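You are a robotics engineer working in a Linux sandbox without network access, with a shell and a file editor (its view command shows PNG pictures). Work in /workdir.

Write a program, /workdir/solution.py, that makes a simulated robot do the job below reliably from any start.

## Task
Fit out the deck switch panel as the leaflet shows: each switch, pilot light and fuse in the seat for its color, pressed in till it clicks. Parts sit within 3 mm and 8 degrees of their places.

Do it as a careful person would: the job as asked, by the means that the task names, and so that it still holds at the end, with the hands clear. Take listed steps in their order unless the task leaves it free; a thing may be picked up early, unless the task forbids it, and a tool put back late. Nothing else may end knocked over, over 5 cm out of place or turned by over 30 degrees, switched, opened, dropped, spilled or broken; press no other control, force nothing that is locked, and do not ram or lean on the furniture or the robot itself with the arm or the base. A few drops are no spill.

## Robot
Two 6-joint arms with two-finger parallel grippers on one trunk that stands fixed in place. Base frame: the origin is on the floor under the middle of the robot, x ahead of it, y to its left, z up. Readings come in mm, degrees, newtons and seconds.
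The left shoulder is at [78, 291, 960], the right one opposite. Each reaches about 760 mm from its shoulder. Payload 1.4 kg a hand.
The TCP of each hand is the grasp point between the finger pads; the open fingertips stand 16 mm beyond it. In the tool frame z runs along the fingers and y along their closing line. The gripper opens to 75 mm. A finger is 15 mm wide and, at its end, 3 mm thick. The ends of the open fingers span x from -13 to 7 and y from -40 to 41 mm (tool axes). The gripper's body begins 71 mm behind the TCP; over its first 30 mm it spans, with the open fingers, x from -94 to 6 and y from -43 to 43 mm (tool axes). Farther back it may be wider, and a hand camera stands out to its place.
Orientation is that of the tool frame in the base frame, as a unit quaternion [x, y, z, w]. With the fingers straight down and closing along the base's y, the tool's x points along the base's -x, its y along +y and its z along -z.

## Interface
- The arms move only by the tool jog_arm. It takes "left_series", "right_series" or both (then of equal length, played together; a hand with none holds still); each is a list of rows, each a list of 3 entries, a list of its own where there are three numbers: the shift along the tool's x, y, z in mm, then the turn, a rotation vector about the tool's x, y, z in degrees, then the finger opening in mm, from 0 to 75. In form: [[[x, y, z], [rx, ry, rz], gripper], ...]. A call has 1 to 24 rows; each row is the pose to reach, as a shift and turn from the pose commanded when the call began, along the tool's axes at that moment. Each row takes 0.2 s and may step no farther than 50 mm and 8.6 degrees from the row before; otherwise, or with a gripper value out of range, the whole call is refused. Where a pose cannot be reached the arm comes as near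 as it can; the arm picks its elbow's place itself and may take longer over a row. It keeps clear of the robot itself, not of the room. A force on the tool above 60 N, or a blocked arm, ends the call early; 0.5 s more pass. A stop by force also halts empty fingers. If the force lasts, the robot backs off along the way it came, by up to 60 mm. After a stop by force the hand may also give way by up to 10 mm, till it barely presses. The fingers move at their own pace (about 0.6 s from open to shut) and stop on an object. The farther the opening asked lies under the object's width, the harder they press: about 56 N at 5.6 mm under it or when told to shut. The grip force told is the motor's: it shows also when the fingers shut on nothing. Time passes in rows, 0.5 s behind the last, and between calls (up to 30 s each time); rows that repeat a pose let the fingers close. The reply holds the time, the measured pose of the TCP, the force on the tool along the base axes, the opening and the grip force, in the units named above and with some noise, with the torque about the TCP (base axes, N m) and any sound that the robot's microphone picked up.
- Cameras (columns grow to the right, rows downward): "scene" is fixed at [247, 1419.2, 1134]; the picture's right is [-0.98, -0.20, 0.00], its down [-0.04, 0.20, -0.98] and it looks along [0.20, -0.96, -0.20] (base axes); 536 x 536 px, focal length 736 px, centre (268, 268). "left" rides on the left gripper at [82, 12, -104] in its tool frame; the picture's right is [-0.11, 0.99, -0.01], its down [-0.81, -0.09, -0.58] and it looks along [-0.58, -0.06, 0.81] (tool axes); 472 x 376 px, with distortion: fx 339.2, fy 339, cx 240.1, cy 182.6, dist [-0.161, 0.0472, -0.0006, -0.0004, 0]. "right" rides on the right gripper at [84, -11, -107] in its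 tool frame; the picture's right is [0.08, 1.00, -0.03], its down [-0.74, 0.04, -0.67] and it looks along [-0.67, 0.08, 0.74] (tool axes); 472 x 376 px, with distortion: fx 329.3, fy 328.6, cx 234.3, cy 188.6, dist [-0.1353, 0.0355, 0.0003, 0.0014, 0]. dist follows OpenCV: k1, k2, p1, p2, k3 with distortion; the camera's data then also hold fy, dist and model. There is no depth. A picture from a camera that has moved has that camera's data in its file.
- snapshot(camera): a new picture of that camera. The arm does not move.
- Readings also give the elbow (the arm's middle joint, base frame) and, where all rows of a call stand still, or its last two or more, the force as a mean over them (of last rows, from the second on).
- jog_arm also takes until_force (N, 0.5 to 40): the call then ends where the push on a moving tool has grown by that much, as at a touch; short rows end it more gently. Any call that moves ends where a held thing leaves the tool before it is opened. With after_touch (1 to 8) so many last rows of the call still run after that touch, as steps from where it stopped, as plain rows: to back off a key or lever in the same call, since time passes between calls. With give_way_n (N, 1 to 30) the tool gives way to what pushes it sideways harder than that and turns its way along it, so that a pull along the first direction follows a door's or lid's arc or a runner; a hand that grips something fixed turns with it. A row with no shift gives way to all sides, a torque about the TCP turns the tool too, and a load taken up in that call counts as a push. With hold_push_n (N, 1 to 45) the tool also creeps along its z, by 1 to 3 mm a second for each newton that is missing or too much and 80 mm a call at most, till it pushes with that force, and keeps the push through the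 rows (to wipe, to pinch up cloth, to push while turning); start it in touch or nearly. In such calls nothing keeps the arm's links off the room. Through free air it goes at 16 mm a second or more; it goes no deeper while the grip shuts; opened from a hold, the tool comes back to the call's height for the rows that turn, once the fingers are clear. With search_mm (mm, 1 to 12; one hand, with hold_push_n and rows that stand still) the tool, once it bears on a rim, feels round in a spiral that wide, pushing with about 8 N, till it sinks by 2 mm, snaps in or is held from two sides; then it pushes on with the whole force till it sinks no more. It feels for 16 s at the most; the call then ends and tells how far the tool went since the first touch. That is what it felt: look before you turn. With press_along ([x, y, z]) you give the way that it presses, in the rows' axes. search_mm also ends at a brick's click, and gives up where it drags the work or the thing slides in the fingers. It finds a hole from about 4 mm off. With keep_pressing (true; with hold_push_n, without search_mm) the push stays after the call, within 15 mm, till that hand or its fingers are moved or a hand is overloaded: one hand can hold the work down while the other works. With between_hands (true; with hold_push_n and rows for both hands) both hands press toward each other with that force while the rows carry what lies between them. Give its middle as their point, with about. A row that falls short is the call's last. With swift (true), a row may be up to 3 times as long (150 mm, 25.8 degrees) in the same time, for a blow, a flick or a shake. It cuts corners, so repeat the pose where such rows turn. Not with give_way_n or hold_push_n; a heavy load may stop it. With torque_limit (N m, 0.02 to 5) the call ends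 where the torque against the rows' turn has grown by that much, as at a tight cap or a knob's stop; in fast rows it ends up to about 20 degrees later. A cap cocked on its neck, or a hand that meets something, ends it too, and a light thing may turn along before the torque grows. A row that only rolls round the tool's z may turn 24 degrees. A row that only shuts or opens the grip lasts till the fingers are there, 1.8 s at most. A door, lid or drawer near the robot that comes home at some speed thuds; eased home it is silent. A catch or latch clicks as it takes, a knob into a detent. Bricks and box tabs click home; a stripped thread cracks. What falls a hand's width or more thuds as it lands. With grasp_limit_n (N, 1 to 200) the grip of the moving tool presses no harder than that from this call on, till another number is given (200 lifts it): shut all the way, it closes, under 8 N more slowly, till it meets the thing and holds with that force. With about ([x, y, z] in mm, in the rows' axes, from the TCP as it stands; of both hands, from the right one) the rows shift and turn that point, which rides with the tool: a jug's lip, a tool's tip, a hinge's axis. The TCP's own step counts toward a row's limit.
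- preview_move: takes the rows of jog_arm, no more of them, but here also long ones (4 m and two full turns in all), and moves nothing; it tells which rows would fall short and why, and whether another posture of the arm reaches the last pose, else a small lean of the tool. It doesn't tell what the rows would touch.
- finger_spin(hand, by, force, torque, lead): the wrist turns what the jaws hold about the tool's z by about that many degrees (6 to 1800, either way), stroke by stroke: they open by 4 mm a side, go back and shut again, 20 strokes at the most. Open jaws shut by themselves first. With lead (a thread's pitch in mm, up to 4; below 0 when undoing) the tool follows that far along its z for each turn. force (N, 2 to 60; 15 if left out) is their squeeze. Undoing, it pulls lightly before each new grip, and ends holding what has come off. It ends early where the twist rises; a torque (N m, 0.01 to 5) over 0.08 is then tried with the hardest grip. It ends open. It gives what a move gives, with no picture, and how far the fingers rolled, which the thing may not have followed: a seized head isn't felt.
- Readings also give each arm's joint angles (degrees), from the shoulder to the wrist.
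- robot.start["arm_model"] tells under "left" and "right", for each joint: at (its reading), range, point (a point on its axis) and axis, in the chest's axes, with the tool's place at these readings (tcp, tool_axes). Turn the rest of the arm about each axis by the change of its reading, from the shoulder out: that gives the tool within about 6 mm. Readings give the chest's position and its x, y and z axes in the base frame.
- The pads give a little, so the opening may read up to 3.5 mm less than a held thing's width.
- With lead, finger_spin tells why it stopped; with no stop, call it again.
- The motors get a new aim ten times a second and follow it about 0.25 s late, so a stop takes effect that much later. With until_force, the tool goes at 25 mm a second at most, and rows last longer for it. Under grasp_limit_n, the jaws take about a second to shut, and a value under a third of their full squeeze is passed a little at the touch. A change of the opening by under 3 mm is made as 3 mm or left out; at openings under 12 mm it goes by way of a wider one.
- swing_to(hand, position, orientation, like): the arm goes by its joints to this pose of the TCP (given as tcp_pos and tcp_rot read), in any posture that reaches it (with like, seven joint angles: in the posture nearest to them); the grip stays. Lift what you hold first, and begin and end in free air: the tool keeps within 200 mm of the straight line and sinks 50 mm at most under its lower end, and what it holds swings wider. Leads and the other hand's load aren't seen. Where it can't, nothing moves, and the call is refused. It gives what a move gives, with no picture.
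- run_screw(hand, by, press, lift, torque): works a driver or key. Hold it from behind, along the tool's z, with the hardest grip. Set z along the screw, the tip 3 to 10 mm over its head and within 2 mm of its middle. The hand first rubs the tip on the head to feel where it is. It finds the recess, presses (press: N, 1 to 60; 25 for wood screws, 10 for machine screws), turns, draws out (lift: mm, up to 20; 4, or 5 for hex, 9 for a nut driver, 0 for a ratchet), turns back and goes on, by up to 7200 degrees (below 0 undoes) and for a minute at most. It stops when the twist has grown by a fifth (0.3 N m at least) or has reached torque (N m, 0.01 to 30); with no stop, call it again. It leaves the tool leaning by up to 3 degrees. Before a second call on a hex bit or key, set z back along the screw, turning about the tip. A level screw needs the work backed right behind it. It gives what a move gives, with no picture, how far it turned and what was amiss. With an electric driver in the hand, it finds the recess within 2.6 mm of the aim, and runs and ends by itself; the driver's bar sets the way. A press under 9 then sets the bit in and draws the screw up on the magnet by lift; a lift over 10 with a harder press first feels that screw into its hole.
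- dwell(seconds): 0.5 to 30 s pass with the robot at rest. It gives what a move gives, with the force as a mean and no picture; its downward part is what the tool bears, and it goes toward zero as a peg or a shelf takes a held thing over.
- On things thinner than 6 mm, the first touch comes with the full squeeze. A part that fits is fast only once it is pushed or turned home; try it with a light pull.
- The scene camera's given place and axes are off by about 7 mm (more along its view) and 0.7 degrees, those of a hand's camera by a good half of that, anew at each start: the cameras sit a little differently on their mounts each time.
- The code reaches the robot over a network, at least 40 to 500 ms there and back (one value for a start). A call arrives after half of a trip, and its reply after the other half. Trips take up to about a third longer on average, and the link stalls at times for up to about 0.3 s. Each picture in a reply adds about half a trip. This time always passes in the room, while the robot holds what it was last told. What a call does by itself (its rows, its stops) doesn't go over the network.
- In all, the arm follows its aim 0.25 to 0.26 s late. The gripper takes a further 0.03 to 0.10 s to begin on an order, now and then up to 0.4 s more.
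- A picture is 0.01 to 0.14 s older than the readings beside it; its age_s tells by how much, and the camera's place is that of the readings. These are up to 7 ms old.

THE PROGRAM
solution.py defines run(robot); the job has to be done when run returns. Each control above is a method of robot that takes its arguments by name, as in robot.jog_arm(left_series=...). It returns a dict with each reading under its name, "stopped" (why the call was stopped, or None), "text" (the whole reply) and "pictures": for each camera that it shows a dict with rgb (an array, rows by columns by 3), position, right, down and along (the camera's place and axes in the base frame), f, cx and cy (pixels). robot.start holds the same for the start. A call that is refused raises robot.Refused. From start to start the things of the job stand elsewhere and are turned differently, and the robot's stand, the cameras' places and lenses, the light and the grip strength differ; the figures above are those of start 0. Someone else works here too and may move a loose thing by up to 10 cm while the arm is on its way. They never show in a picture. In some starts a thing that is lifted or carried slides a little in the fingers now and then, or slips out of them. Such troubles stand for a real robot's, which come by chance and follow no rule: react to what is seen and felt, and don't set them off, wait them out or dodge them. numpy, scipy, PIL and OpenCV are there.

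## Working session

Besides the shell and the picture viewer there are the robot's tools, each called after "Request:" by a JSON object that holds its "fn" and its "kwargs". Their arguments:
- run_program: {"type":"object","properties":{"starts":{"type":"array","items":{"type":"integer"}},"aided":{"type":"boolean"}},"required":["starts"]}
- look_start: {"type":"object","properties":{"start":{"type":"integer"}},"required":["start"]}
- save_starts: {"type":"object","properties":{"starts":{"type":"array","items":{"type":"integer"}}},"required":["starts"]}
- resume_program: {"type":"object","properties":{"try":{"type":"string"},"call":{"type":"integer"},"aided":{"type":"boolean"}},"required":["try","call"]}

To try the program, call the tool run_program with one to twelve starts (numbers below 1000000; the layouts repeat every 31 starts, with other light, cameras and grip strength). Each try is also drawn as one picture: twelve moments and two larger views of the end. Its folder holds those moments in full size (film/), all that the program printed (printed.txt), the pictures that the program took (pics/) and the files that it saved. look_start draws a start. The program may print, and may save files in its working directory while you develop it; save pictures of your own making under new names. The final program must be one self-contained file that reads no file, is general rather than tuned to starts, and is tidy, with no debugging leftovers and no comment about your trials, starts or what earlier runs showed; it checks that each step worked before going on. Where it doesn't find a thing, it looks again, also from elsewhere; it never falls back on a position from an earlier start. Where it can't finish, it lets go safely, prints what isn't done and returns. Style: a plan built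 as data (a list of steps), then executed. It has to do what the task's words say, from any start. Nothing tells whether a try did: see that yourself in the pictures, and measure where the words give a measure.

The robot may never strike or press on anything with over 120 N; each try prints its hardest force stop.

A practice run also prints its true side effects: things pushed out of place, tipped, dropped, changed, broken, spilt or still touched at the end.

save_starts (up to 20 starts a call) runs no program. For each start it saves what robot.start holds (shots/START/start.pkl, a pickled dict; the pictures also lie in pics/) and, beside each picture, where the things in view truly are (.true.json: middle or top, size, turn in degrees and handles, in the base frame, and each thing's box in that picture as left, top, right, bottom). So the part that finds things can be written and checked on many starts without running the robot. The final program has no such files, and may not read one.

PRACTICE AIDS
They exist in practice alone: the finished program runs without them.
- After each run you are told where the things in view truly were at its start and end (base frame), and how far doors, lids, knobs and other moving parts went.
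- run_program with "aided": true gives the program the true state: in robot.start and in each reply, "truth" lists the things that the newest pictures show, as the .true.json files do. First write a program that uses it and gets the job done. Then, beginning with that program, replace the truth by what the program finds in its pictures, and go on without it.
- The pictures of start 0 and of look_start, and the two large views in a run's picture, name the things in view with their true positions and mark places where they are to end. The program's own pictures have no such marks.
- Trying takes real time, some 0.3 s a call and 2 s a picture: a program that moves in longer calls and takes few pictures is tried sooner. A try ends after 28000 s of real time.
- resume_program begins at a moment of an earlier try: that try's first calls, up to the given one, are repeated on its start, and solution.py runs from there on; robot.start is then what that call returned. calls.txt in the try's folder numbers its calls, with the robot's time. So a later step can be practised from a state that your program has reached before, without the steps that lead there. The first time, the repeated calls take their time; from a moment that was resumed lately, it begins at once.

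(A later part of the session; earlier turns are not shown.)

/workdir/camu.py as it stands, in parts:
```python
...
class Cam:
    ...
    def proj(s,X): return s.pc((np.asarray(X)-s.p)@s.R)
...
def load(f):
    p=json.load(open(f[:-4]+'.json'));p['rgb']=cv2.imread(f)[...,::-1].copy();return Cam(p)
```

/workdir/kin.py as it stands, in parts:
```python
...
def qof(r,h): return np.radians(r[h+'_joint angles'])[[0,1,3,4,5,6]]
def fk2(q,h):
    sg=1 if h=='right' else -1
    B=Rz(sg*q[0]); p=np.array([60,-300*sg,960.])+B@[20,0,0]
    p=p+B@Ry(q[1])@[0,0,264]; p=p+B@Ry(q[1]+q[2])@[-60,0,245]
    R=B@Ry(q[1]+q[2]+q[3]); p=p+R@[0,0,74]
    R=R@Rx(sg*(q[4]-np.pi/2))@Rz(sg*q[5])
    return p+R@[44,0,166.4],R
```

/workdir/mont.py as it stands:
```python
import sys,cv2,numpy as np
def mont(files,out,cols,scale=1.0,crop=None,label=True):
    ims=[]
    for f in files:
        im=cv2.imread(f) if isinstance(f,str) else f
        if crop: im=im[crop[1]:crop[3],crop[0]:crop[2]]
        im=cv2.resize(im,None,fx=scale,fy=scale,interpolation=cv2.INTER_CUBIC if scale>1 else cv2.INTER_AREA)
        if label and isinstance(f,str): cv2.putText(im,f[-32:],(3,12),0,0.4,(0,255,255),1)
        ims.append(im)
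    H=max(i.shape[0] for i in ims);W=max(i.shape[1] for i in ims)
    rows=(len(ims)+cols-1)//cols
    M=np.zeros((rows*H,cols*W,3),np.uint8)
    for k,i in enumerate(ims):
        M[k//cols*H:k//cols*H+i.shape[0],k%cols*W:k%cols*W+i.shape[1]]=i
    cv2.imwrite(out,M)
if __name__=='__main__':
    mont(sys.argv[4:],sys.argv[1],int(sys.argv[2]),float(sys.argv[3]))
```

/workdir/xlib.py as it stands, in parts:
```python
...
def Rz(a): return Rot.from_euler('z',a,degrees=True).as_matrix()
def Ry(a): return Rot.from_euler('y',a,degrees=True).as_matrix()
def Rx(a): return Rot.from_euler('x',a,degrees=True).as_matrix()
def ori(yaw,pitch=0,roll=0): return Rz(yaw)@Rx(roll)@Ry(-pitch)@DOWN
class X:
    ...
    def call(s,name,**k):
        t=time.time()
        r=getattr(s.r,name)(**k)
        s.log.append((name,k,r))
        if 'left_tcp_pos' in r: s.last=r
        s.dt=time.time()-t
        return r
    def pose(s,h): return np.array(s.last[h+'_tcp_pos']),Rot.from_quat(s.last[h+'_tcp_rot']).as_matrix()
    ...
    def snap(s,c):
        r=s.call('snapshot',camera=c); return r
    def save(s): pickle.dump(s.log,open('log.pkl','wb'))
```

```bash
cd /workdir; cat > xlib2.py <<'E'
def rz(a): return Rz(np.degrees(a))
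def ry(a): return Ry(np.degrees(a))
def rx(a): return Rx(np.degrees(a))
def fk(q,h):
    sg=1 if h=='right' else -1
    B=rz(sg*q[0]); p=np.array([60,-300*sg,960.])+B@[20,0,0]
    p=p+B@ry(q[1])@[0,0,264]; p=p+B@ry(q[1]+q[2])@[-60,0,245]
    R=B@ry(q[1]+q[2]+q[3]); p=p+R@[0,0,74]
    R=R@rx(sg*(q[4]-np.pi/2))@rz(sg*q[5])
    return p+R@[44,0,166.4],R
class Y(X):
    def __init__(s,robot):
        X.__init__(s,robot); s.c={h:s.pose(h) for h in('left','right')}; s.cl=[]
    def cmd(s,h,P,Q=None,g=None,step=30,hold=1,**k):
        p,R=s.c[h]; P=np.array(P,float)
        if Q is None: Q=R
        if g is not None: s.g[h]=g
        d=R.T@(P-p); w=Rot.from_matrix(R.T@Q).as_rotvec(degrees=True)
        n=int(min(24-hold,max(1,np.ceil(np.linalg.norm(d)/step),np.ceil(np.linalg.norm(w)/7))))
        rows=[[list(d*i/n),list(w*i/n),s.g[h]] for i in list(range(1,n+1))+[n]*hold]
        r=s.call('jog_arm',**{h+'_series':rows},**k); s.c[h]=(P,Q); s.rep(h,r); return r
    def swing(s,h,P,Q):
        r=s.call('swing_to',hand=h,position=list(map(float,P)),orientation=list(Rot.from_matrix(Q).as_quat())); s.c[h]=(np.array(P,float),Q); s.rep(h,r); return r
    def rep(s,h,r):
        P,Q=s.c[h];p,R=s.pose(h); r['cmd']=(h,P,Q)
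        known=('t:','left_','right_','chest')
        print(h[0],'t%.1f'%r['t'],P,'err',p-P,Rot.from_matrix(R@Q.T).as_rotvec(degrees=True),'F',r[h+'_contact_force'],'w',r[h+'_gripper_width'],r[h+'_finger_force'],[l for l in r['text'].split('\n') if not l.startswith(known) and 'allow a turn' not in l])
E
cat > x2.py <<'E'
def run(robot):
    x=Y(robot)
    try:
        x.swing('left',[330,150,930],ori(0,0))
        x.swing('right',[360,-100,930],ori(60,30))
        x.swing('left',[330,60,900],ori(0,0))
        x.cmd('right',[350,-20,925],ori(90,50)); x.snap('right')
        x.cmd('left',[330,60,900],g=0,hold=5); x.snap('right'); x.snap('left')
        x.cmd('right',[335,20,900],ori(90,50)); x.snap('right')
        x.cmd('right',[270,-30,1000],ori(90,50)); x.snap('right'); x.snap('scene')
        x.cmd('right',[330,-330,950],ori(0,10))
        x.cmd('left',[330,60,900],g=30,hold=5); x.snap('left')
        x.cmd('left',[420,120,830],ori(0,35),g=0)
        for z in (790,775,765,760,755,750,745,740,735,730,725,730,740,750,760,770,790): x.cmd('left',[420,120,z],hold=3)
        x.cmd('left',[420,120,850])
        x.cmd('left',[560,120,850],ori(0,40))
        for ax in range(3):
            for k in (1,1,1,1,1,1,-1,-1,-1,-1,-1,-1,-1,-1):
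                x.cmd('left',x.c['left'][0]+np.eye(3)[ax]*k*1.5,hold=2)
        r=x.call('dwell',seconds=3); x.rep('left',r)
    finally:
        x.save()
E
cat xlib.py xlib2.py x2.py > solution.py
```

```text
(no output)
```

Request:
{"fn": "run_program", "kwargs": {"starts": [0]}}

```text
start 0: the program ran to its end; ended at 118 s after 79 calls; force stops 0; side effects: none; picture: runs/005_start0/film.png
truly, at the start (base frame, mm): rocker switch middle [506.0, 458.0, 762.0], turned -120.0 degrees; pilot light middle [388.0, -318.0, 764.0], turned 148.0 degrees; fuse middle [498.0, -135.0, 769.0], turned 100.0 degrees; rocker switch middle [540.0, 400.0, 762.0], turned 75.0 degrees; pilot light middle [375.0, -238.0, 764.0], turned 132.0 degrees; fuse middle [557.0, -125.0, 769.0], turned -76.0 degrees; rocker switch middle [377.0, 490.0, 762.0], turned -101.0 degrees; pilot light middle [447.0, -308.0, 764.0], turned -94.0 degrees; fuse middle [570.0, -204.0, 769.0], turned -80.0 degrees; rocker switch middle [357.0, 418.0, 762.0], turned -106.0 degrees; pilot light middle [419.0, -149.0, 764.0], turned -66.0 degrees; fuse middle [512.0, -214.0, 769.0], turned -80.0 degrees; rocker switch middle [509.0, 538.0, 762.0], turned 86.0 degrees; pilot light middle [433.0, -228.0, 764.0], turned -104.0 degrees; fuse middle [526.0, -294.0, 769.0], turned 100.0 degrees; rocker switch middle [423.0, 328.0, 762.0], turned -73.0 degrees
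truly, at the end (base frame, mm): rocker switch middle [506.0, 458.0, 762.0], turned -120.0 degrees; pilot light middle [388.0, -318.0, 764.0], turned 148.0 degrees; fuse middle [498.0, -135.0, 769.0], turned 100.0 degrees; rocker switch middle [540.0, 400.0, 762.0], turned 75.0 degrees; pilot light middle [375.0, -238.0, 764.0], turned 132.0 degrees; fuse middle [557.0, -125.0, 769.0], turned -76.0 degrees; rocker switch middle [377.0, 490.0, 762.0], turned -101.0 degrees; pilot light middle [447.0, -308.0, 764.0], turned -94.0 degrees; fuse middle [570.0, -204.0, 769.0], turned -80.0 degrees; rocker switch middle [357.0, 418.0, 762.0], turned -106.0 degrees; pilot light middle [419.0, -149.0, 764.0], turned -66.0 degrees; fuse middle [512.0, -214.0, 769.0], turned -80.0 degrees; rocker switch middle [509.0, 538.0, 762.0], turned 86.0 degrees; pilot light middle [433.0, -228.0, 764.0], turned -104.0 degrees; fuse middle [526.0, -294.0, 769.0], turned 100.0 degrees; rocker switch middle [423.0, 328.0, 762.0], turned -73.0 degrees
 ] err [-1.4 -0.8 -6.7] [0.54 0.99 0.2 ] F [2.6, -1.8, -0.3] w 0.0 42.8 []
l t83.3 [557. 129. 850.] err [-1.3 -0.4 -7.2] [0.54 0.99 0.2 ] F [1.1, -1.2, -0.9] w 0.0 42.9 []
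l t84.8 [557.  127.5 850. ] err [-1.4  0.8 -7.2] [0.54 0.99 0.2 ] F [0.9, -0.7, 0.5] w 0.0 43.2 []
l t86.1 [557. 126. 850.] err [-2.   1.  -7.1] [0.58 0.99 0.09] F [0.3, 0.6, -0.4] w 0.0 42.7 []
l t87.5 [557.  124.5 850. ] err [-2.1  1.6 -7. ] [ 0.51  0.99 -0.06] F [0.6, -0.5, -0.8] w 0.0 43.4 []
l t88.9 [557. 123. 850.] err [-2.2  2.7 -7.1] [ 0.51  0.99 -0.06] F [-0.5, 0.7, -1.5] w 0.0 43.1 []
l t90.3 [557.  121.5 850. ] err [-2.9  2.7 -7.2] [ 0.59  0.99 -0.27] F [-0.4, -0.5, 0.4] w 0.0 43.3 []
l t91.8 [557. 120. 850.] err [-3.1  2.9 -7. ] [ 0.59  0.99 -0.27] F [-1.1, 0.5, -0.4] w 0.0 42.5 []
l t93.2 [557.  118.5 850. ] err [-2.9  2.7 -6.1] [ 0.37  0.95 -0.35] F [-2.0, 0.3, -0.3] w 0.0 42.9 []
l t94.6 [557. 117. 850.] err [-2.1  2.5 -4.9] [ 0.26  0.74 -0.39] F [0.3, 1.1, -0.9] w 0.0 43.2 []
l t96.1 [557.  117.  851.5] err [-1.5  1.8 -5. ] [ 0.26  0.59 -0.39] F [-1.2, 0.7, -0.2] w 0.0 43.2 []
l t97.5 [557. 117. 853.] err [-1.8  1.9 -6.6] [ 0.26  0.74 -0.39] F [-0.8, 1.2, 0.0] w 0.0 43.2 []
l t98.9 [557.  117.  854.5] err [-1.9  2.1 -7.1] [ 0.3   0.85 -0.5 ] F [-0.6, 0.4, -0.5] w 0.0 43.2 []
l t100.3 [557. 117. 856.] err [-2.   2.3 -8.6] [ 0.3   0.85 -0.5 ] F [-1.0, 0.4, -0.8] w 0.0 42.9 []
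l t101.7 [557.  117.  857.5] err [-2.   2.3 -9.2] [ 0.37  0.99 -0.35] F [-1.1, 0.5, -1.5] w 0.0 43.0 []
l t103.1 [557. 117. 859.] err [ -2.2   2.1 -10.2] [ 0.41  1.1  -0.46] F [-0.6, 0.5, -1.1] w 0.0 43.6 []
l t104.5 [557.  117.  857.5] err [-2.2  1.9 -8.7] [ 0.41  1.1  -0.46] F [0.2, -0.3, -0.2] w 0.0 43.4 []
l t106.0 [557. 117. 856.] err [-2.2  1.9 -7.3] [ 0.41  1.1  -0.46] F [-0.2, -0.5, 0.1] w 0.0 43.7 []
l t107.4 [557.  117.  854.5] err [-2.2  2.  -5.8] [ 0.41  1.1  -0.46] F [1.1, 0.3, -0.1] w 0.0 43.5 []
l t108.9 [557. 117. 853.] err [-1.5  1.5 -3.8] [ 0.33  0.85 -0.24] F [2.0, -1.5, 0.1] w 0.0 43.3 []
l t110.3 [557.  117.  851.5] err [-0.6  0.8 -2. ] [ 0.23  0.74 -0.28] F [0.8, 0.4, 0.5] w 0.0 43.7 []
l t111.7 [557. 117. 850.] err [-0.3  0.8 -0.3] [ 0.12  0.59 -0.32] F [1.6, -0.4, -0.2] w 0.0 43.1 []
l t113.1 [557.  117.  848.5] err [0.6 0.5 0.9] [-0.03  0.27 -0.25] F [0.4, -0.3, 1.1] w 0.0 43.0 []
l t114.5 [557. 117. 847.] err [-0.3  0.5  1. ] [-0.03  0.27 -0.25] F [0.9, -0.4, 1.3] w 0.0 43.2 []
l t118.3 [557. 117. 847.] err [-0.3  0.5  1. ] [-0.03  0.27 -0.25] F [0.7, -0.3, 0.2] w 0.0 42.5 []
```

```bash
cd /workdir; head -45 runs/005_start0/printed.txt | cut -c1-200; ls runs/005_start0/pics/*png; python3 -c "
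from mont import *
import glob
f=[x for x in sorted(glob.glob('runs/005_start0/pics/*png'))[3:] if 'scene' not in x]
mont([cv2.imread(x)[::-1,::-1] for x in f],'v/a.png',3,1.3)"
```

```text
l t1.0 [330. 150. 930.] err [-5.2 -0.1  1.1] [-0.11  0.34 -0.11] F [-3.0, 0.2, -1.6] w 75.0 0.0 []
r t2.6 [ 360. -100.  930.] err [ 3.2 -2.5 -0.9] [-0.5   0.4  -0.75] F [-0.3, 0.8, -0.2] w 75.0 0.1 []
l t3.7 [330.  60. 900.] err [-2.6  3.4  2.5] [-0.34  0.34 -0.23] F [-0.5, 1.1, 0.2] w 75.0 0.0 []
r t6.0 [350. -20. 925.] err [-1.  -2.7  0.8] [-0.49  0.2  -0.8 ] F [-0.6, -1.0, -0.3] w 75.0 0.1 []
l t9.0 [330.  60. 900.] err [-1.1  1.3  1.9] [-0.34  0.23  0.  ] F [-0.2, 0.5, -0.4] w 0.0 43.0 []
r t11.3 [335.  20. 900.] err [ 2.6 -0.8  7. ] [ 0.59 -0.59 -0.27] F [-0.5, -1.9, 1.4] w 75.0 0.1 []
r t13.7 [ 270.  -30. 1000.] err [ 0.5 -0.5 -5.2] [-0.24  0.55  0.17] F [0.5, -0.6, -0.9] w 75.0 0.0 []
r t18.6 [ 330. -330.  950.] err [-0.7  2.   0.4] [ 0.26 -0.44  0.94] F [-1.9, 0.6, -0.7] w 75.0 0.0 []
l t21.0 [330.  60. 900.] err [-1.2  1.5  1.6] [-0.11  0.11  0.11] F [-0.9, 1.3, 0.3] w 30.0 0.1 []
l t23.4 [420. 120. 830.] err [-0.1 -3.9 -0.9] [-0.44  0.81 -0.14] F [0.7, -2.1, -0.2] w 0.0 43.1 []
l t25.2 [420. 120. 790.] err [ 0.7 -3.9  5.4] [-0.87 -0.28 -0.28] F [0.2, 0.0, 0.7] w 0.0 43.0 []
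l t26.9 [420. 120. 775.] err [ 0.3 -3.5  4.5] [-0.8  -0.28 -0.13] F [-0.2, -0.3, 0.2] w 0.0 43.0 []
l t28.6 [420. 120. 765.] err [-0.3 -3.5  4.4] [-0.77 -0.17 -0.24] F [-0.1, -0.7, 1.6] w 0.0 43.5 []
l t30.3 [420. 120. 760.] err [ 0.3 -3.8  4.5] [-0.76 -0.28 -0.24] F [0.0, -0.1, 0.6] w 0.0 43.4 []
l t31.9 [420. 120. 755.] err [ 0.5 -3.9  7.3] [-0.76 -0.28 -0.24] F [-1.8, 1.0, 4.9] w 0.0 43.4 []
l t33.5 [420. 120. 750.] err [ 0.4 -3.8 12. ] [-0.76 -0.28 -0.24] F [-4.5, 0.6, 8.0] w 0.0 42.8 []
l t35.1 [420. 120. 745.] err [ 0.3 -3.9 16.5] [-0.76 -0.28 -0.24] F [-5.7, 2.2, 12.2] w 0.0 43.1 []
l t36.7 [420. 120. 740.] err [ 0.3 -4.  21.1] [-0.66 -0.38 -0.21] F [-8.5, 1.8, 17.2] w 0.0 42.8 []
l t38.3 [420. 120. 735.] err [ 0.4 -4.1 25.9] [-0.33 -0.53 -0.47] F [-10.6, 2.8, 20.8] w 0.0 42.7 []
l t39.9 [420. 120. 730.] err [ 0.3 -4.3 30.4] [ 0.03 -0.75 -0.47] F [-14.0, 3.5, 27.7] w 0.0 43.0 []
l t41.6 [420. 120. 725.] err [ 0.2 -4.5 35. ] [ 0.43 -0.89 -0.59] F [-16.0, 3.5, 31.2] w 0.0 42.9 []
l t43.2 [420. 120. 730.] err [ 0.3 -4.4 30.3] [ 0.46 -0.89 -0.7 ] F [-16.2, 2.8, 29.5] w 0.0 42.3 []
l t44.8 [420. 120. 740.] err [ 0.3 -4.4 21.1] [ 0.46 -0.89 -0.7 ] F [-11.2, 2.0, 21.4] w 0.0 43.0 []
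l t46.4 [420. 120. 750.] err [ 0.4 -4.3 11.7] [ 0.46 -0.89 -0.7 ] F [-5.8, -0.1, 13.3] w 0.0 43.4 []
l t48.0 [420. 120. 760.] err [ 0.5 -4.1  2.4] [ 0.32 -0.75 -0.62] F [-1.5, -0.4, 4.6] w 0.0 43.3 []
l t49.6 [420. 120. 770.] err [-1.5  0.  -4.7] [ 0.47  0.09 -0.33] F [0.5, -0.9, -0.7] w 0.0 42.9 []
l t51.2 [420. 120. 790.] err [-5.   2.6 -6.5] [ 0.68  0.56 -0.26] F [-0.7, -0.2, -0.9] w 0.0 43.0 []
l t52.9 [420. 120. 850.] err [-3.4  2.5 -7.2] [ 0.68  0.56 -0.26] F [0.6, 0.0, -1.5] w 0.0 43.2 []
l t54.9 [560. 120. 850.] err [-1.1 -0.6  3.5] [-0.01 -0.5   0.36] F [-2.4, 0.5, 0.6] w 0.0 43.3 []
l t56.3 [561.5 120.  850. ] err [-0.7 -1.   4.4] [-0.08 -0.6   0.22] F [-1.8, 0.4, -0.5] w 0.0 43.3 []
l t57.7 [563. 120. 850.] err [-0.8 -0.3  3.4] [ 0.03 -0.5   0.25] F [-1.7, 0.4, 0.9] w 0.0 42.7 []
l t59.2 [564.5 120.  850. ] err [-0.4 -0.7  3.2] [ 0.03 -0.5   0.25] F [-2.5, 1.4, 0.3] w 0.0 43.5 []
l t60.7 [566. 120. 850.] err [-0.6 -1.2  3.2] [-0.08 -0.6   0.22] F [-1.7, 0.1, -0.3] w 0.0 42.8 []
l t62.0 [567.5 120.  850. ] err [-0.4 -0.5  3.4] [-0.08 -0.6   0.22] F [-3.3, 2.0, 0.1] w 0.0 43.2 []
l t63.4 [569. 120. 850.] err [-1.1 -0.7  3.7] [-0.08 -0.6   0.22] F [-2.9, 0.9, 0.2] w 0.0 42.5 []
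l t64.8 [567.5 120.  850. ] err [ 0.4 -0.8  3.8] [-0.08 -0.6   0.22] F [-1.4, 0.7, 0.5] w 0.0 43.8 []
l t66.3 [566. 120. 850.] err [ 1.9 -0.9  3.9] [-0.08 -0.6   0.22] F [-0.9, -0.2, 1.3] w 0.0 43.1 []
l t67.7 [564.5 120.  850. ] err [ 3.3 -1.   3.9] [-0.08 -0.6   0.22] F [1.7, -1.2, -0.2] w 0.0 43.1 []
l t69.3 [563. 120. 850.] err [ 1.8 -0.4  0.4] [ 0.18 -0.13  0.19] F [-0.1, -0.9, 0.5] w 0.0 43.1 []
l t70.7 [561.5 120.  850. ] err [ 1.   0.6 -2.2] [0.32 0.27 0.12] F [1.0, 0.0, -0.3] w 0.0 42.3 []
l t72.1 [560. 120. 850.] err [ 0.4  0.8 -4.5] [0.47 0.74 0.05] F [1.3, -0.4, -0.7] w 0.0 42.9 []
l t73.5 [558.5 120.  850. ] err [-0.9  1.5 -6.4] [0.58 0.99 0.09] F [2.3, -1.7, -0.5] w 0.0 43.7 []
l t74.9 [557. 120. 850.] err [-0.7  1.4 -6. ] [ 0.62  0.99 -0.02] F [2.3, -1.3, -0.7] w 0.0 43.2 []
l t76.3 [557.  121.5 850. ] err [-1.4  1.2 -6.2] [0.58 0.99 0.09] F [0.3, -0.8, -0.5] w 0.0 43.1 []
l t77.8 [557. 123. 850.] err [-0.8  0.7 -6.4] [0.65 0.99 0.24] F [1.7, -0.4, -1.0] w 0.0 43.1 []
runs/005_start0/pics/000_left.png
runs/005_start0/pics/000_right.png
runs/005_start0/pics/000_scene.png
runs/005_start0/pics/006_right.png
runs/005_start0/pics/008_right.png
runs/005_start0/pics/009_left.png
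runs/005_start0/pics/012_right.png
runs/005_start0/pics/014_right.png
runs/005_start0/pics/015_scene.png
runs/005_start0/pics/019_left.png
```

View /workdir/v/a.png

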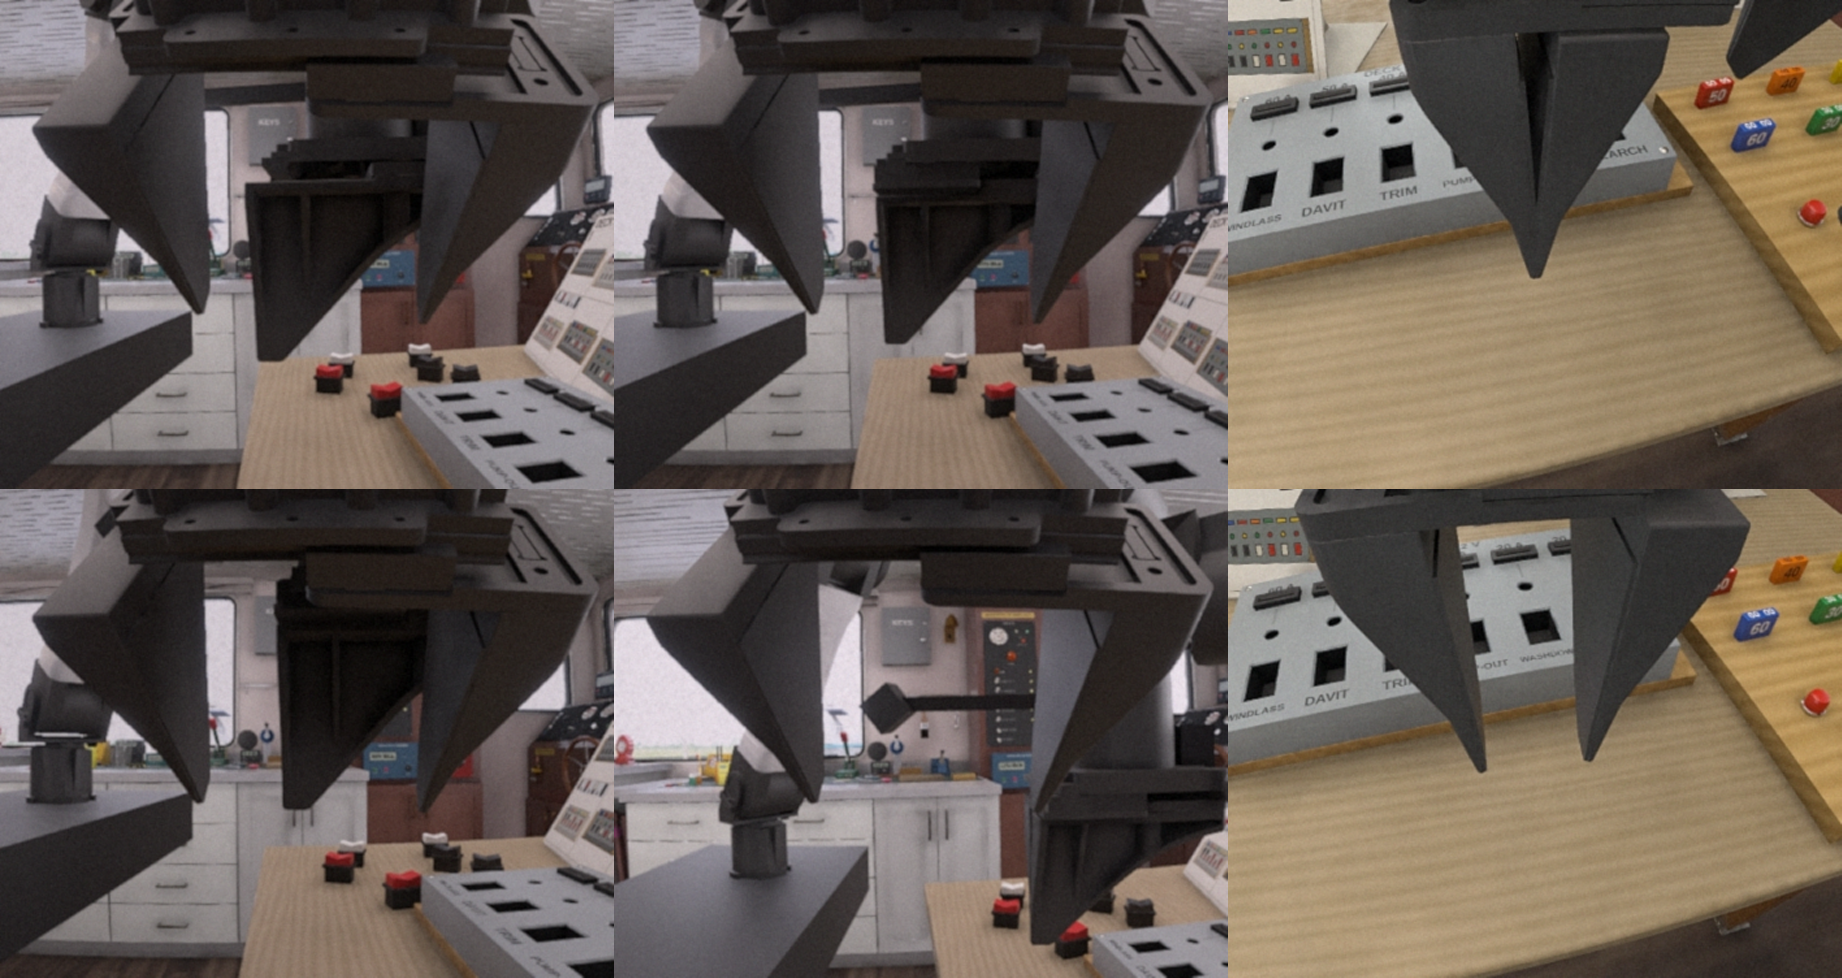

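```bash
cd /workdir; cat >> kin.py <<'E'
LIM=np.radians([[-148,173],[-88,118],[2,175],[-88,88],[2,178],[-118,118]])
def ik(p,R,h):
    sg=1 if h=='right' else -1
    W=p-R@[44,0,166.4]-[60,-300*sg,960]
    a=np.arctan2(W[1],W[0]);M=Rz(-a)@R
    ph=np.arctan2(M[0,2],M[2,2])%(2*np.pi);be=-np.arcsin(M[1,2]);ga=np.arctan2(M[1,0],M[1,1])
    r=np.hypot(W[0],W[1])-20-74*np.sin(ph);z=W[2]-74*np.cos(ph);d=np.hypot(r,z)
    l1,l2=264,np.hypot(60,245)
    e=np.arccos(np.clip((d*d-l1*l1-l2*l2)/(2*l1*l2),-1,1))
    q2=np.arctan2(r,z)-np.arctan2(l2*np.sin(e),l1+l2*np.cos(e));q3=e+np.arctan2(60,245)
    return np.array([sg*a,q2,q3,ph-q2-q3,sg*be+np.pi/2,sg*ga]),l1+l2-d
def jac(q,h):
    p,R=fk2(q,h);J=np.zeros((6,6))
    for i in range(6):
        p2,R2=fk2(q+np.eye(6)[i]*1e-5,h);J[:3,i]=(p2-p)*1e5;J[3:,i]=Rot.from_matrix(R2@R.T).as_rotvec()*1e5
    return J
DOWN=np.diag([-1.,1,-1])
def ori(yaw,pitch=0,roll=0): return Rz(np.radians(yaw))@Rx(np.radians(roll))@Ry(-np.radians(pitch))@DOWN
E
python3 - <<'E'
from kin import *
from camu import *
import pickle
np.set_printoptions(precision=2,suppress=True,linewidth=200)
L=pickle.load(open('runs/005_start0/log.pkl','rb'))
prev={}
for i,(n,k,r) in enumerate(L):
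    if 'cmd' in r:
        h,P,Q=r['cmd'];qc,_=ik(P,Q,h);q=qof(r,h)
        tau=jac(q,h).T@np.r_[np.array(r[h+'_contact_force'])/1000,r[h+'_moment']]
        if i<52: print(h[0],np.degrees(q-prev.get(h,q)).round(1),np.degrees(qc-q),tau)
        prev[h]=q
# side profile of the finger
c=load('runs/005_start0/pics/008_right.png')
r=[r for n,k,r in L if 'cmd' in r][4]
p=np.array(r['left_tcp_pos']);R=Rot.from_quat(r['left_tcp_rot']).as_matrix()
ims=[]
for c in (c,load('runs/005_start0/pics/014_right.png')):
    Z,Xg=np.meshgrid(np.arange(-150,50,.25),np.arange(130,-70,-.25),indexing='ij')
    uv=c.proj(np.stack([Xg,Xg*0,Z],-1)@R.T+p).astype(np.float32)
    im=cv2.remap((255*(c.rgb/255.)**.6).astype(np.uint8),uv[...,0],uv[...,1],cv2.INTER_CUBIC)[...,::-1].copy()
    im[::40,::4]=(0,255,0);im[::4,::40]=(0,255,0);ims.append(im)
cv2.imwrite('v/a.png',np.hstack(ims))
E
```

```text
l [0. 0. 0. 0. 0. 0.] [-0.27  0.85 -0.83 -0.12  0.2  -0.27] [ 0.37  0.54  1.12  0.61 -0.12  0.02]
r [0. 0. 0. 0. 0. 0.] [ 0.42 -0.74  0.74 -0.59 -0.32 -0.16] [ 0.24  0.09  0.05  0.01 -0.12  0.09]
l [11.3 11.5 -9.4 -2.1 -0.2 11.1] [ 0.29  0.92 -0.92 -0.1   0.4   0.49] [-0.15  0.01  0.28  0.28  0.09 -0.08]
r [  2.2   4.    3.  -13.1 -25.9 -19. ] [ 0.04  0.6  -0.28 -0.46 -0.54 -0.57] [-0.1   0.18  0.44  0.27  0.03  0.04]
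l [ 0.1  0.4 -0.6  0.   0.1  0.3] [ 0.19  0.52 -0.32 -0.1   0.3   0.19] [-0.09  0.18  0.24  0.12  0.08 -0.02]
r [  6.5   3.6   1.7 -10.7   3.2   6.6] [ 0.36  0.83  0.32 -0.38  0.12  0.02] [-0.4  -0.57 -0.08  0.06  0.04 -0.02]
r [  0.5 -22.6   2.1  21.7   0.1   0.2] [ 0.22 -0.56 -0.57  0.48  0.24  0.18] [-0.24  0.21  0.25  0.02  0.14 -0.07]
r [-44.7   9.4  -8.5  25.1  35.2  31.9] [-0.22  0.49 -0.4   0.26  0.46  0.67] [ 0.1   0.19  0.7   0.47 -0.09  0.04]
l [0.  0.1 0.  0.1 0.2 0.1] [ 0.19  0.42 -0.32 -0.2   0.1   0.09] [-0.12 -0.05  0.34  0.34  0.06 -0.08]
l [ -6.1  -7.6  33.1 -55.9  16.6 -10.7] [-0.19 -0.73  1.04 -1.    0.64 -0.47] [ 0.64 -0.12 -0.55 -0.34 -0.25  0.07]
l [ 0.   4.6  3.6 -9.5  0.1 -0.2] [-0.19  0.75  0.15 -0.3   0.54 -0.27] [-0.04 -0.24 -0.2  -0.05  0.02 -0.01]
l [ 0.   2.6  0.8 -3.4  0.   0. ] [-0.19  0.71  0.01 -0.11  0.54 -0.27] [ 0.13 -0.07 -0.05 -0.01 -0.05  0.02]
l [ 0.1  1.7  0.3 -1.9  0.1  0. ] [-0.29  0.8   0.03 -0.32  0.44 -0.27] [ 0.23 -0.63 -0.49 -0.18 -0.09  0.08]
l [-0.1  1.   0.1 -1.2  0.   0. ] [-0.19  0.71  0.05 -0.16  0.44 -0.27] [-0.   -0.22 -0.15 -0.04 -0.01  0.05]
l [ 0.   0.4  0.  -0.4  0.   0. ] [-0.19  1.24  0.16 -0.79  0.44 -0.27] [-0.02 -1.44 -0.31  0.04  0.08 -0.03]
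l [ 0.   0.1  0.  -0.1  0.   0. ] [-0.19  2.08  0.24 -1.71  0.44 -0.27] [ 0.63 -2.17 -0.13  0.28 -0.05 -0.06]
l [ 0.1  0.1  0.1 -0.1  0.   0. ] [-0.29  2.93  0.2  -2.62  0.44 -0.27] [ 0.22 -3.41 -0.37  0.31  0.19 -0.05]
l [ 0.   0.   0.  -0.1  0.2  0. ] [-0.29  3.89  0.23 -3.52  0.24 -0.27] [ 0.84 -4.84 -0.62  0.39  0.09 -0.03]
l [ 0.2  0.1  0.  -0.1  0.3 -0.2] [-0.49  4.77  0.24 -4.4  -0.06 -0.07] [ 0.89 -5.76 -0.52  0.58  0.19 -0.09]
l [ 0.2  0.2  0.  -0.1  0.4 -0.1] [-0.69  5.55  0.23 -5.28 -0.46  0.03] [ 1.25 -7.68 -0.74  0.74  0.24 -0.11]
l [ 0.2  0.1  0.  -0.2  0.4 -0.1] [-0.89  6.45  0.19 -6.04 -0.86  0.13] [ 1.63 -8.64 -0.83  0.83  0.23 -0.15]
l [ 0.  -0.1  0.   0.1  0.  -0.1] [-0.89  5.55  0.23 -5.18 -0.86  0.23] [ 1.93 -8.07 -0.54  0.92  0.04 -0.1 ]
l [ 0.  -0.1  0.   0.1  0.   0. ] [-0.89  3.69  0.23 -3.32 -0.86  0.23] [ 1.31 -5.98 -0.63  0.53  0.05 -0.07]
l [ 0.  -0.2 -0.1  0.2  0.  -0.1] [-0.89  1.98  0.24 -1.51 -0.86  0.33] [ 1.1  -4.05 -1.12 -0.04 -0.06 -0.01]
l [-0.1 -0.1  0.   0.1 -0.2  0. ] [-0.79  0.21  0.05  0.44 -0.66  0.33] [ 0.41 -1.47 -0.6  -0.1  -0.03 -0.  ]
l [-0.6 -0.9  0.   1.8 -0.5  0. ] [-0.19 -0.7  -0.22  0.73 -0.16  0.33] [ 0.23  0.07 -0.23 -0.17 -0.1   0.04]
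l [ 0.  -3.6 -0.2  4.3  0.   0. ] [-0.19 -0.55 -0.85  0.7  -0.16  0.33] [ 0.21  0.42  0.43  0.18 -0.12  0.01]
l [-0.1 -8.6 -4.6 13.3  0.  -0.1] [-0.09 -0.62 -0.84  0.67 -0.16  0.43] [-0.12  0.52  0.26  0.02  0.04 -0.01]
l [ -7.9  20.1 -30.8   2.8  -2.4  -7.5] [-0.23  0.72 -0.77  0.44 -0.43 -0.29] [ 0.15 -0.09  0.5   0.4  -0.01  0.01]
l [-0.1  0.3 -0.8  0.4  0.  -0.1] [-0.2   0.7  -0.45  0.23 -0.48 -0.25] [ 0.1   0.46  0.75  0.45 -0.02 -0.  ]
l [-0.1  0.3 -0.3  0.  -0.1 -0.1] [-0.17  0.69 -0.64  0.42 -0.42 -0.21] [ 0.09 -0.28  0.22  0.26  0.01  0.  ]
l [ 0.   0.4 -0.6  0.2  0.   0. ] [-0.24  0.57 -0.53  0.41 -0.46 -0.27] [-0.24  0.12  0.75  0.54  0.11 -0.06]
l [-0.1  0.3 -0.6  0.2 -0.1  0. ] [-0.22  0.56 -0.43  0.4  -0.41 -0.33] [ 0.22  0.28  0.56  0.33 -0.08  0.06]
l [-0.1  0.2 -0.4  0.1 -0.1 -0.2] [-0.19  0.65 -0.53  0.5  -0.35 -0.18] [-0.43  0.33  1.12  0.77  0.18 -0.08]
l [ 0.   0.2 -0.3  0.2  0.   0. ] [-0.26  0.74 -0.73  0.5  -0.39 -0.24] [ 0.05  0.22  0.86  0.62 -0.   -0.01]
l [0. 0. 0. 0. 0. 0.] [-0.19  0.45 -0.23  0.3  -0.35 -0.18] [-0.11 -0.1   0.3   0.27  0.07 -0.02]
l [0. 0. 0. 0. 0. 0.] [-0.12  0.16  0.27  0.1  -0.31 -0.13] [ 0.21 -0.61 -0.24 -0.01 -0.01  0.05]
l [0. 0. 0. 0. 0. 0.] [-0.04 -0.13  0.77 -0.09 -0.26 -0.07] [ 0.27 -0.15 -0.6  -0.45 -0.13  0.11]
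l [0.1 0.  0.6 0.  0.1 0.1] [-0.07 -0.41  0.66 -0.28 -0.32 -0.11] [ 0.43 -0.27 -0.24 -0.1  -0.11  0.06]
l [ 0.  -0.1  0.4  0.   0.   0. ] [-0.   -0.6   0.75 -0.47 -0.28 -0.05] [-0.15  0.06 -0.18 -0.16  0.02 -0.02]
l [0.  0.  0.4 0.  0.  0. ] [ 0.07 -0.88  0.83 -0.66 -0.23  0.01] [-0.07  0.22 -0.18 -0.2   0.01  0.04]
l [ 0.1 -0.2  0.7 -0.1  0.   0. ] [ 0.04 -0.97  0.62 -0.74 -0.19  0.07] [ 0.44 -0.03 -0.68 -0.51 -0.19  0.08]
l [ 0.  -0.2  0.3  0.   0.   0. ] [ 0.11 -1.05  0.8  -0.93 -0.14  0.13] [ 0.25  0.11 -0.54 -0.43 -0.1   0.02]
l [-0.1 -0.2  0.4 -0.2  0.   0. ] [ 0.04 -0.97  0.62 -0.86 -0.25 -0.02] [ 0.33  0.23  0.03 -0.02 -0.13  0.04]
```

View /workdir/v/a.png

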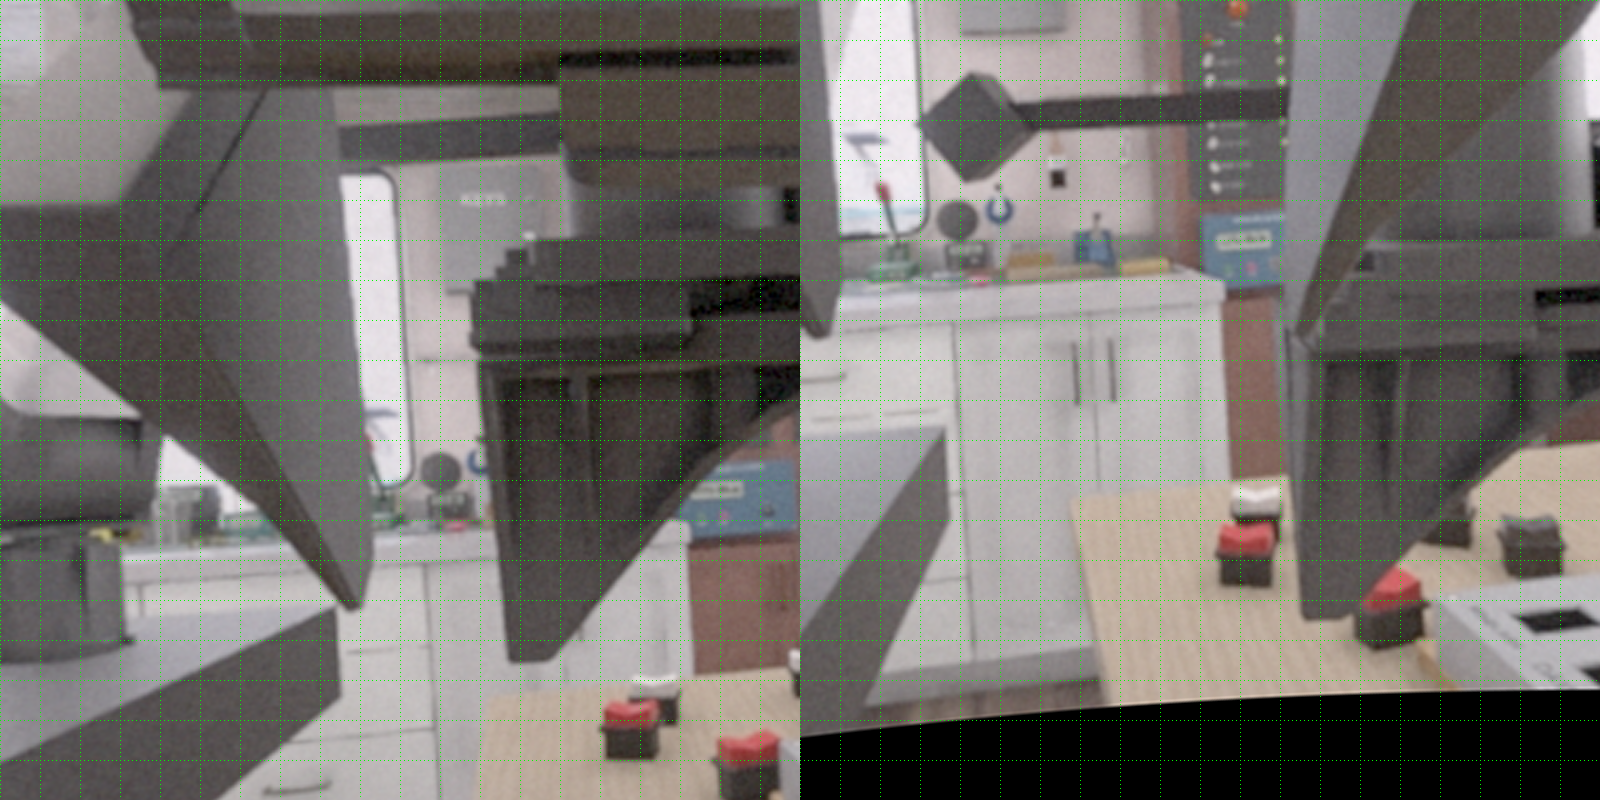

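```bash
cd /workdir; cat > xlib3.py <<'E'
import sys; sys.path.insert(0,'/workdir')
import kin
BAND=np.radians([.25,.75,.75,.5,.45,.3])
class Z(Y):
    quiet=True
    def rep(s,h,r):
        r['cmd']=(h,)+s.c[h]
        if not s.quiet or r['stopped'] or 'out of reach' in r['text']: Y.rep(s,h,r)
    def path(s,h,poses,g=None,**k):
        p,R=s.c[h]
        if g is not None: s.g[h]=g
        rows=[[list(R.T@(P-p)),list(Rot.from_matrix(R.T@Q).as_rotvec(degrees=True)),s.g[h]] for P,Q in poses]
        r=s.call('jog_arm',**{h+'_series':rows},**k); s.c[h]=poses[-1]; s.rep(h,r); return r
    def dither(s,h,amps,sg=(1,1,-1,1,1,1)):
        q,_=kin.ik(*s.c[h],h)
        return s.path(h,[kin.fk2(q+a*BAND*sg,h) for a in amps])
def layout(robot):
    import glob
    lay=pickle.load(open('/workdir/layouts.pkl','rb'))
    for f in glob.glob('/workdir/shots/*/start.pkl'):
        d=pickle.load(open(f,'rb'))
        if np.abs(d['pictures']['scene']['position']-robot.start['pictures']['scene']['position']).max()<1: return lay[int(f.split('/')[3])%31]
E
cat > x3.py <<'E'
def run(robot):
    x=Z(robot); L=layout(robot); px,py,_=L['panel']; rng=np.random.default_rng(int(px))
    A=[[a*(-1)**i for i,a in enumerate(np.linspace(2,.6,10))]+[0],[a*(-1)**i for i,a in enumerate(np.linspace(1.6,.7,10)) for _ in(0,1)]+[0],[a*(-1)**i for i,a in enumerate(np.linspace(3,.6,20))]+[0]]
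    try:
        x.swing('right',[300,-380,950],ori(0,0))
        for h,sg in(('left',1),('right',-1)):
            x.swing(h,[400,sg*60,880],ori(0,0))
            for g in (0,12,40,75): x.cmd(h,x.c[h][0],g=g,hold=4); x.snap(h)
            n=0
            while n<21:
                P=np.array([px+rng.uniform(-110,30),py+rng.uniform(-150,150),rng.uniform(835,880)]);Q=ori(rng.uniform(-50,50) if n%3 else rng.uniform(-90,90),rng.uniform(-5,45))
                q,sl=kin.ik(P,Q,h)
                if sl<4 or (q<kin.LIM[:,0]+.1).any() or (q>kin.LIM[:,1]-.1).any(): continue
                c=P+Q@[82,0,-104];v=Q.T@([px,py,785]-c);v/=np.linalg.norm(v)
                if v@[-.42,0,.91]<.94: continue
                x.cmd(h,P,Q); r=x.dither(h,A[n//3%3]); r['dith']=n//3%3; x.snap(h); n+=1
            x.cmd(h,[420,sg*100,900],ori(0,10))
            if h=='left':
                for P,o in [([400,300,930],ori(0,0)),([450,400,900],ori(0,5)),([450,300,900],ori(0,25))]+[([a-20,b,815],ori(yw,15)) for a,b,yw in L['S'] if np.hypot(a-60,b-300)<520]:
                    x.cmd(h,P,o);x.dither(h,A[0]);x.snap(h)
            else:
                c=(L['F'].mean(0)+L['L'].mean(0))/2
                for P,o in [([c[0]-70,c[1],900],ori(0,0)),([c[0]-20,c[1],860],ori(L['a'],10))]+[([a-20,b,820],ori(L['a'],35)) for a,b in L['F'][[0,4,5]]]+[([a-10,b,810],ori(L['a'],20)) for a,b in L['L'][[0,4]]]:
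                    x.cmd(h,P,o);x.dither(h,A[0]);x.snap(h)
            x.cmd(h,[300,380*sg,950],ori(0,0))
    finally:
        x.save()
E
cat xlib.py xlib2.py xlib3.py x3.py > solution.py
```

```text
(no output)
```

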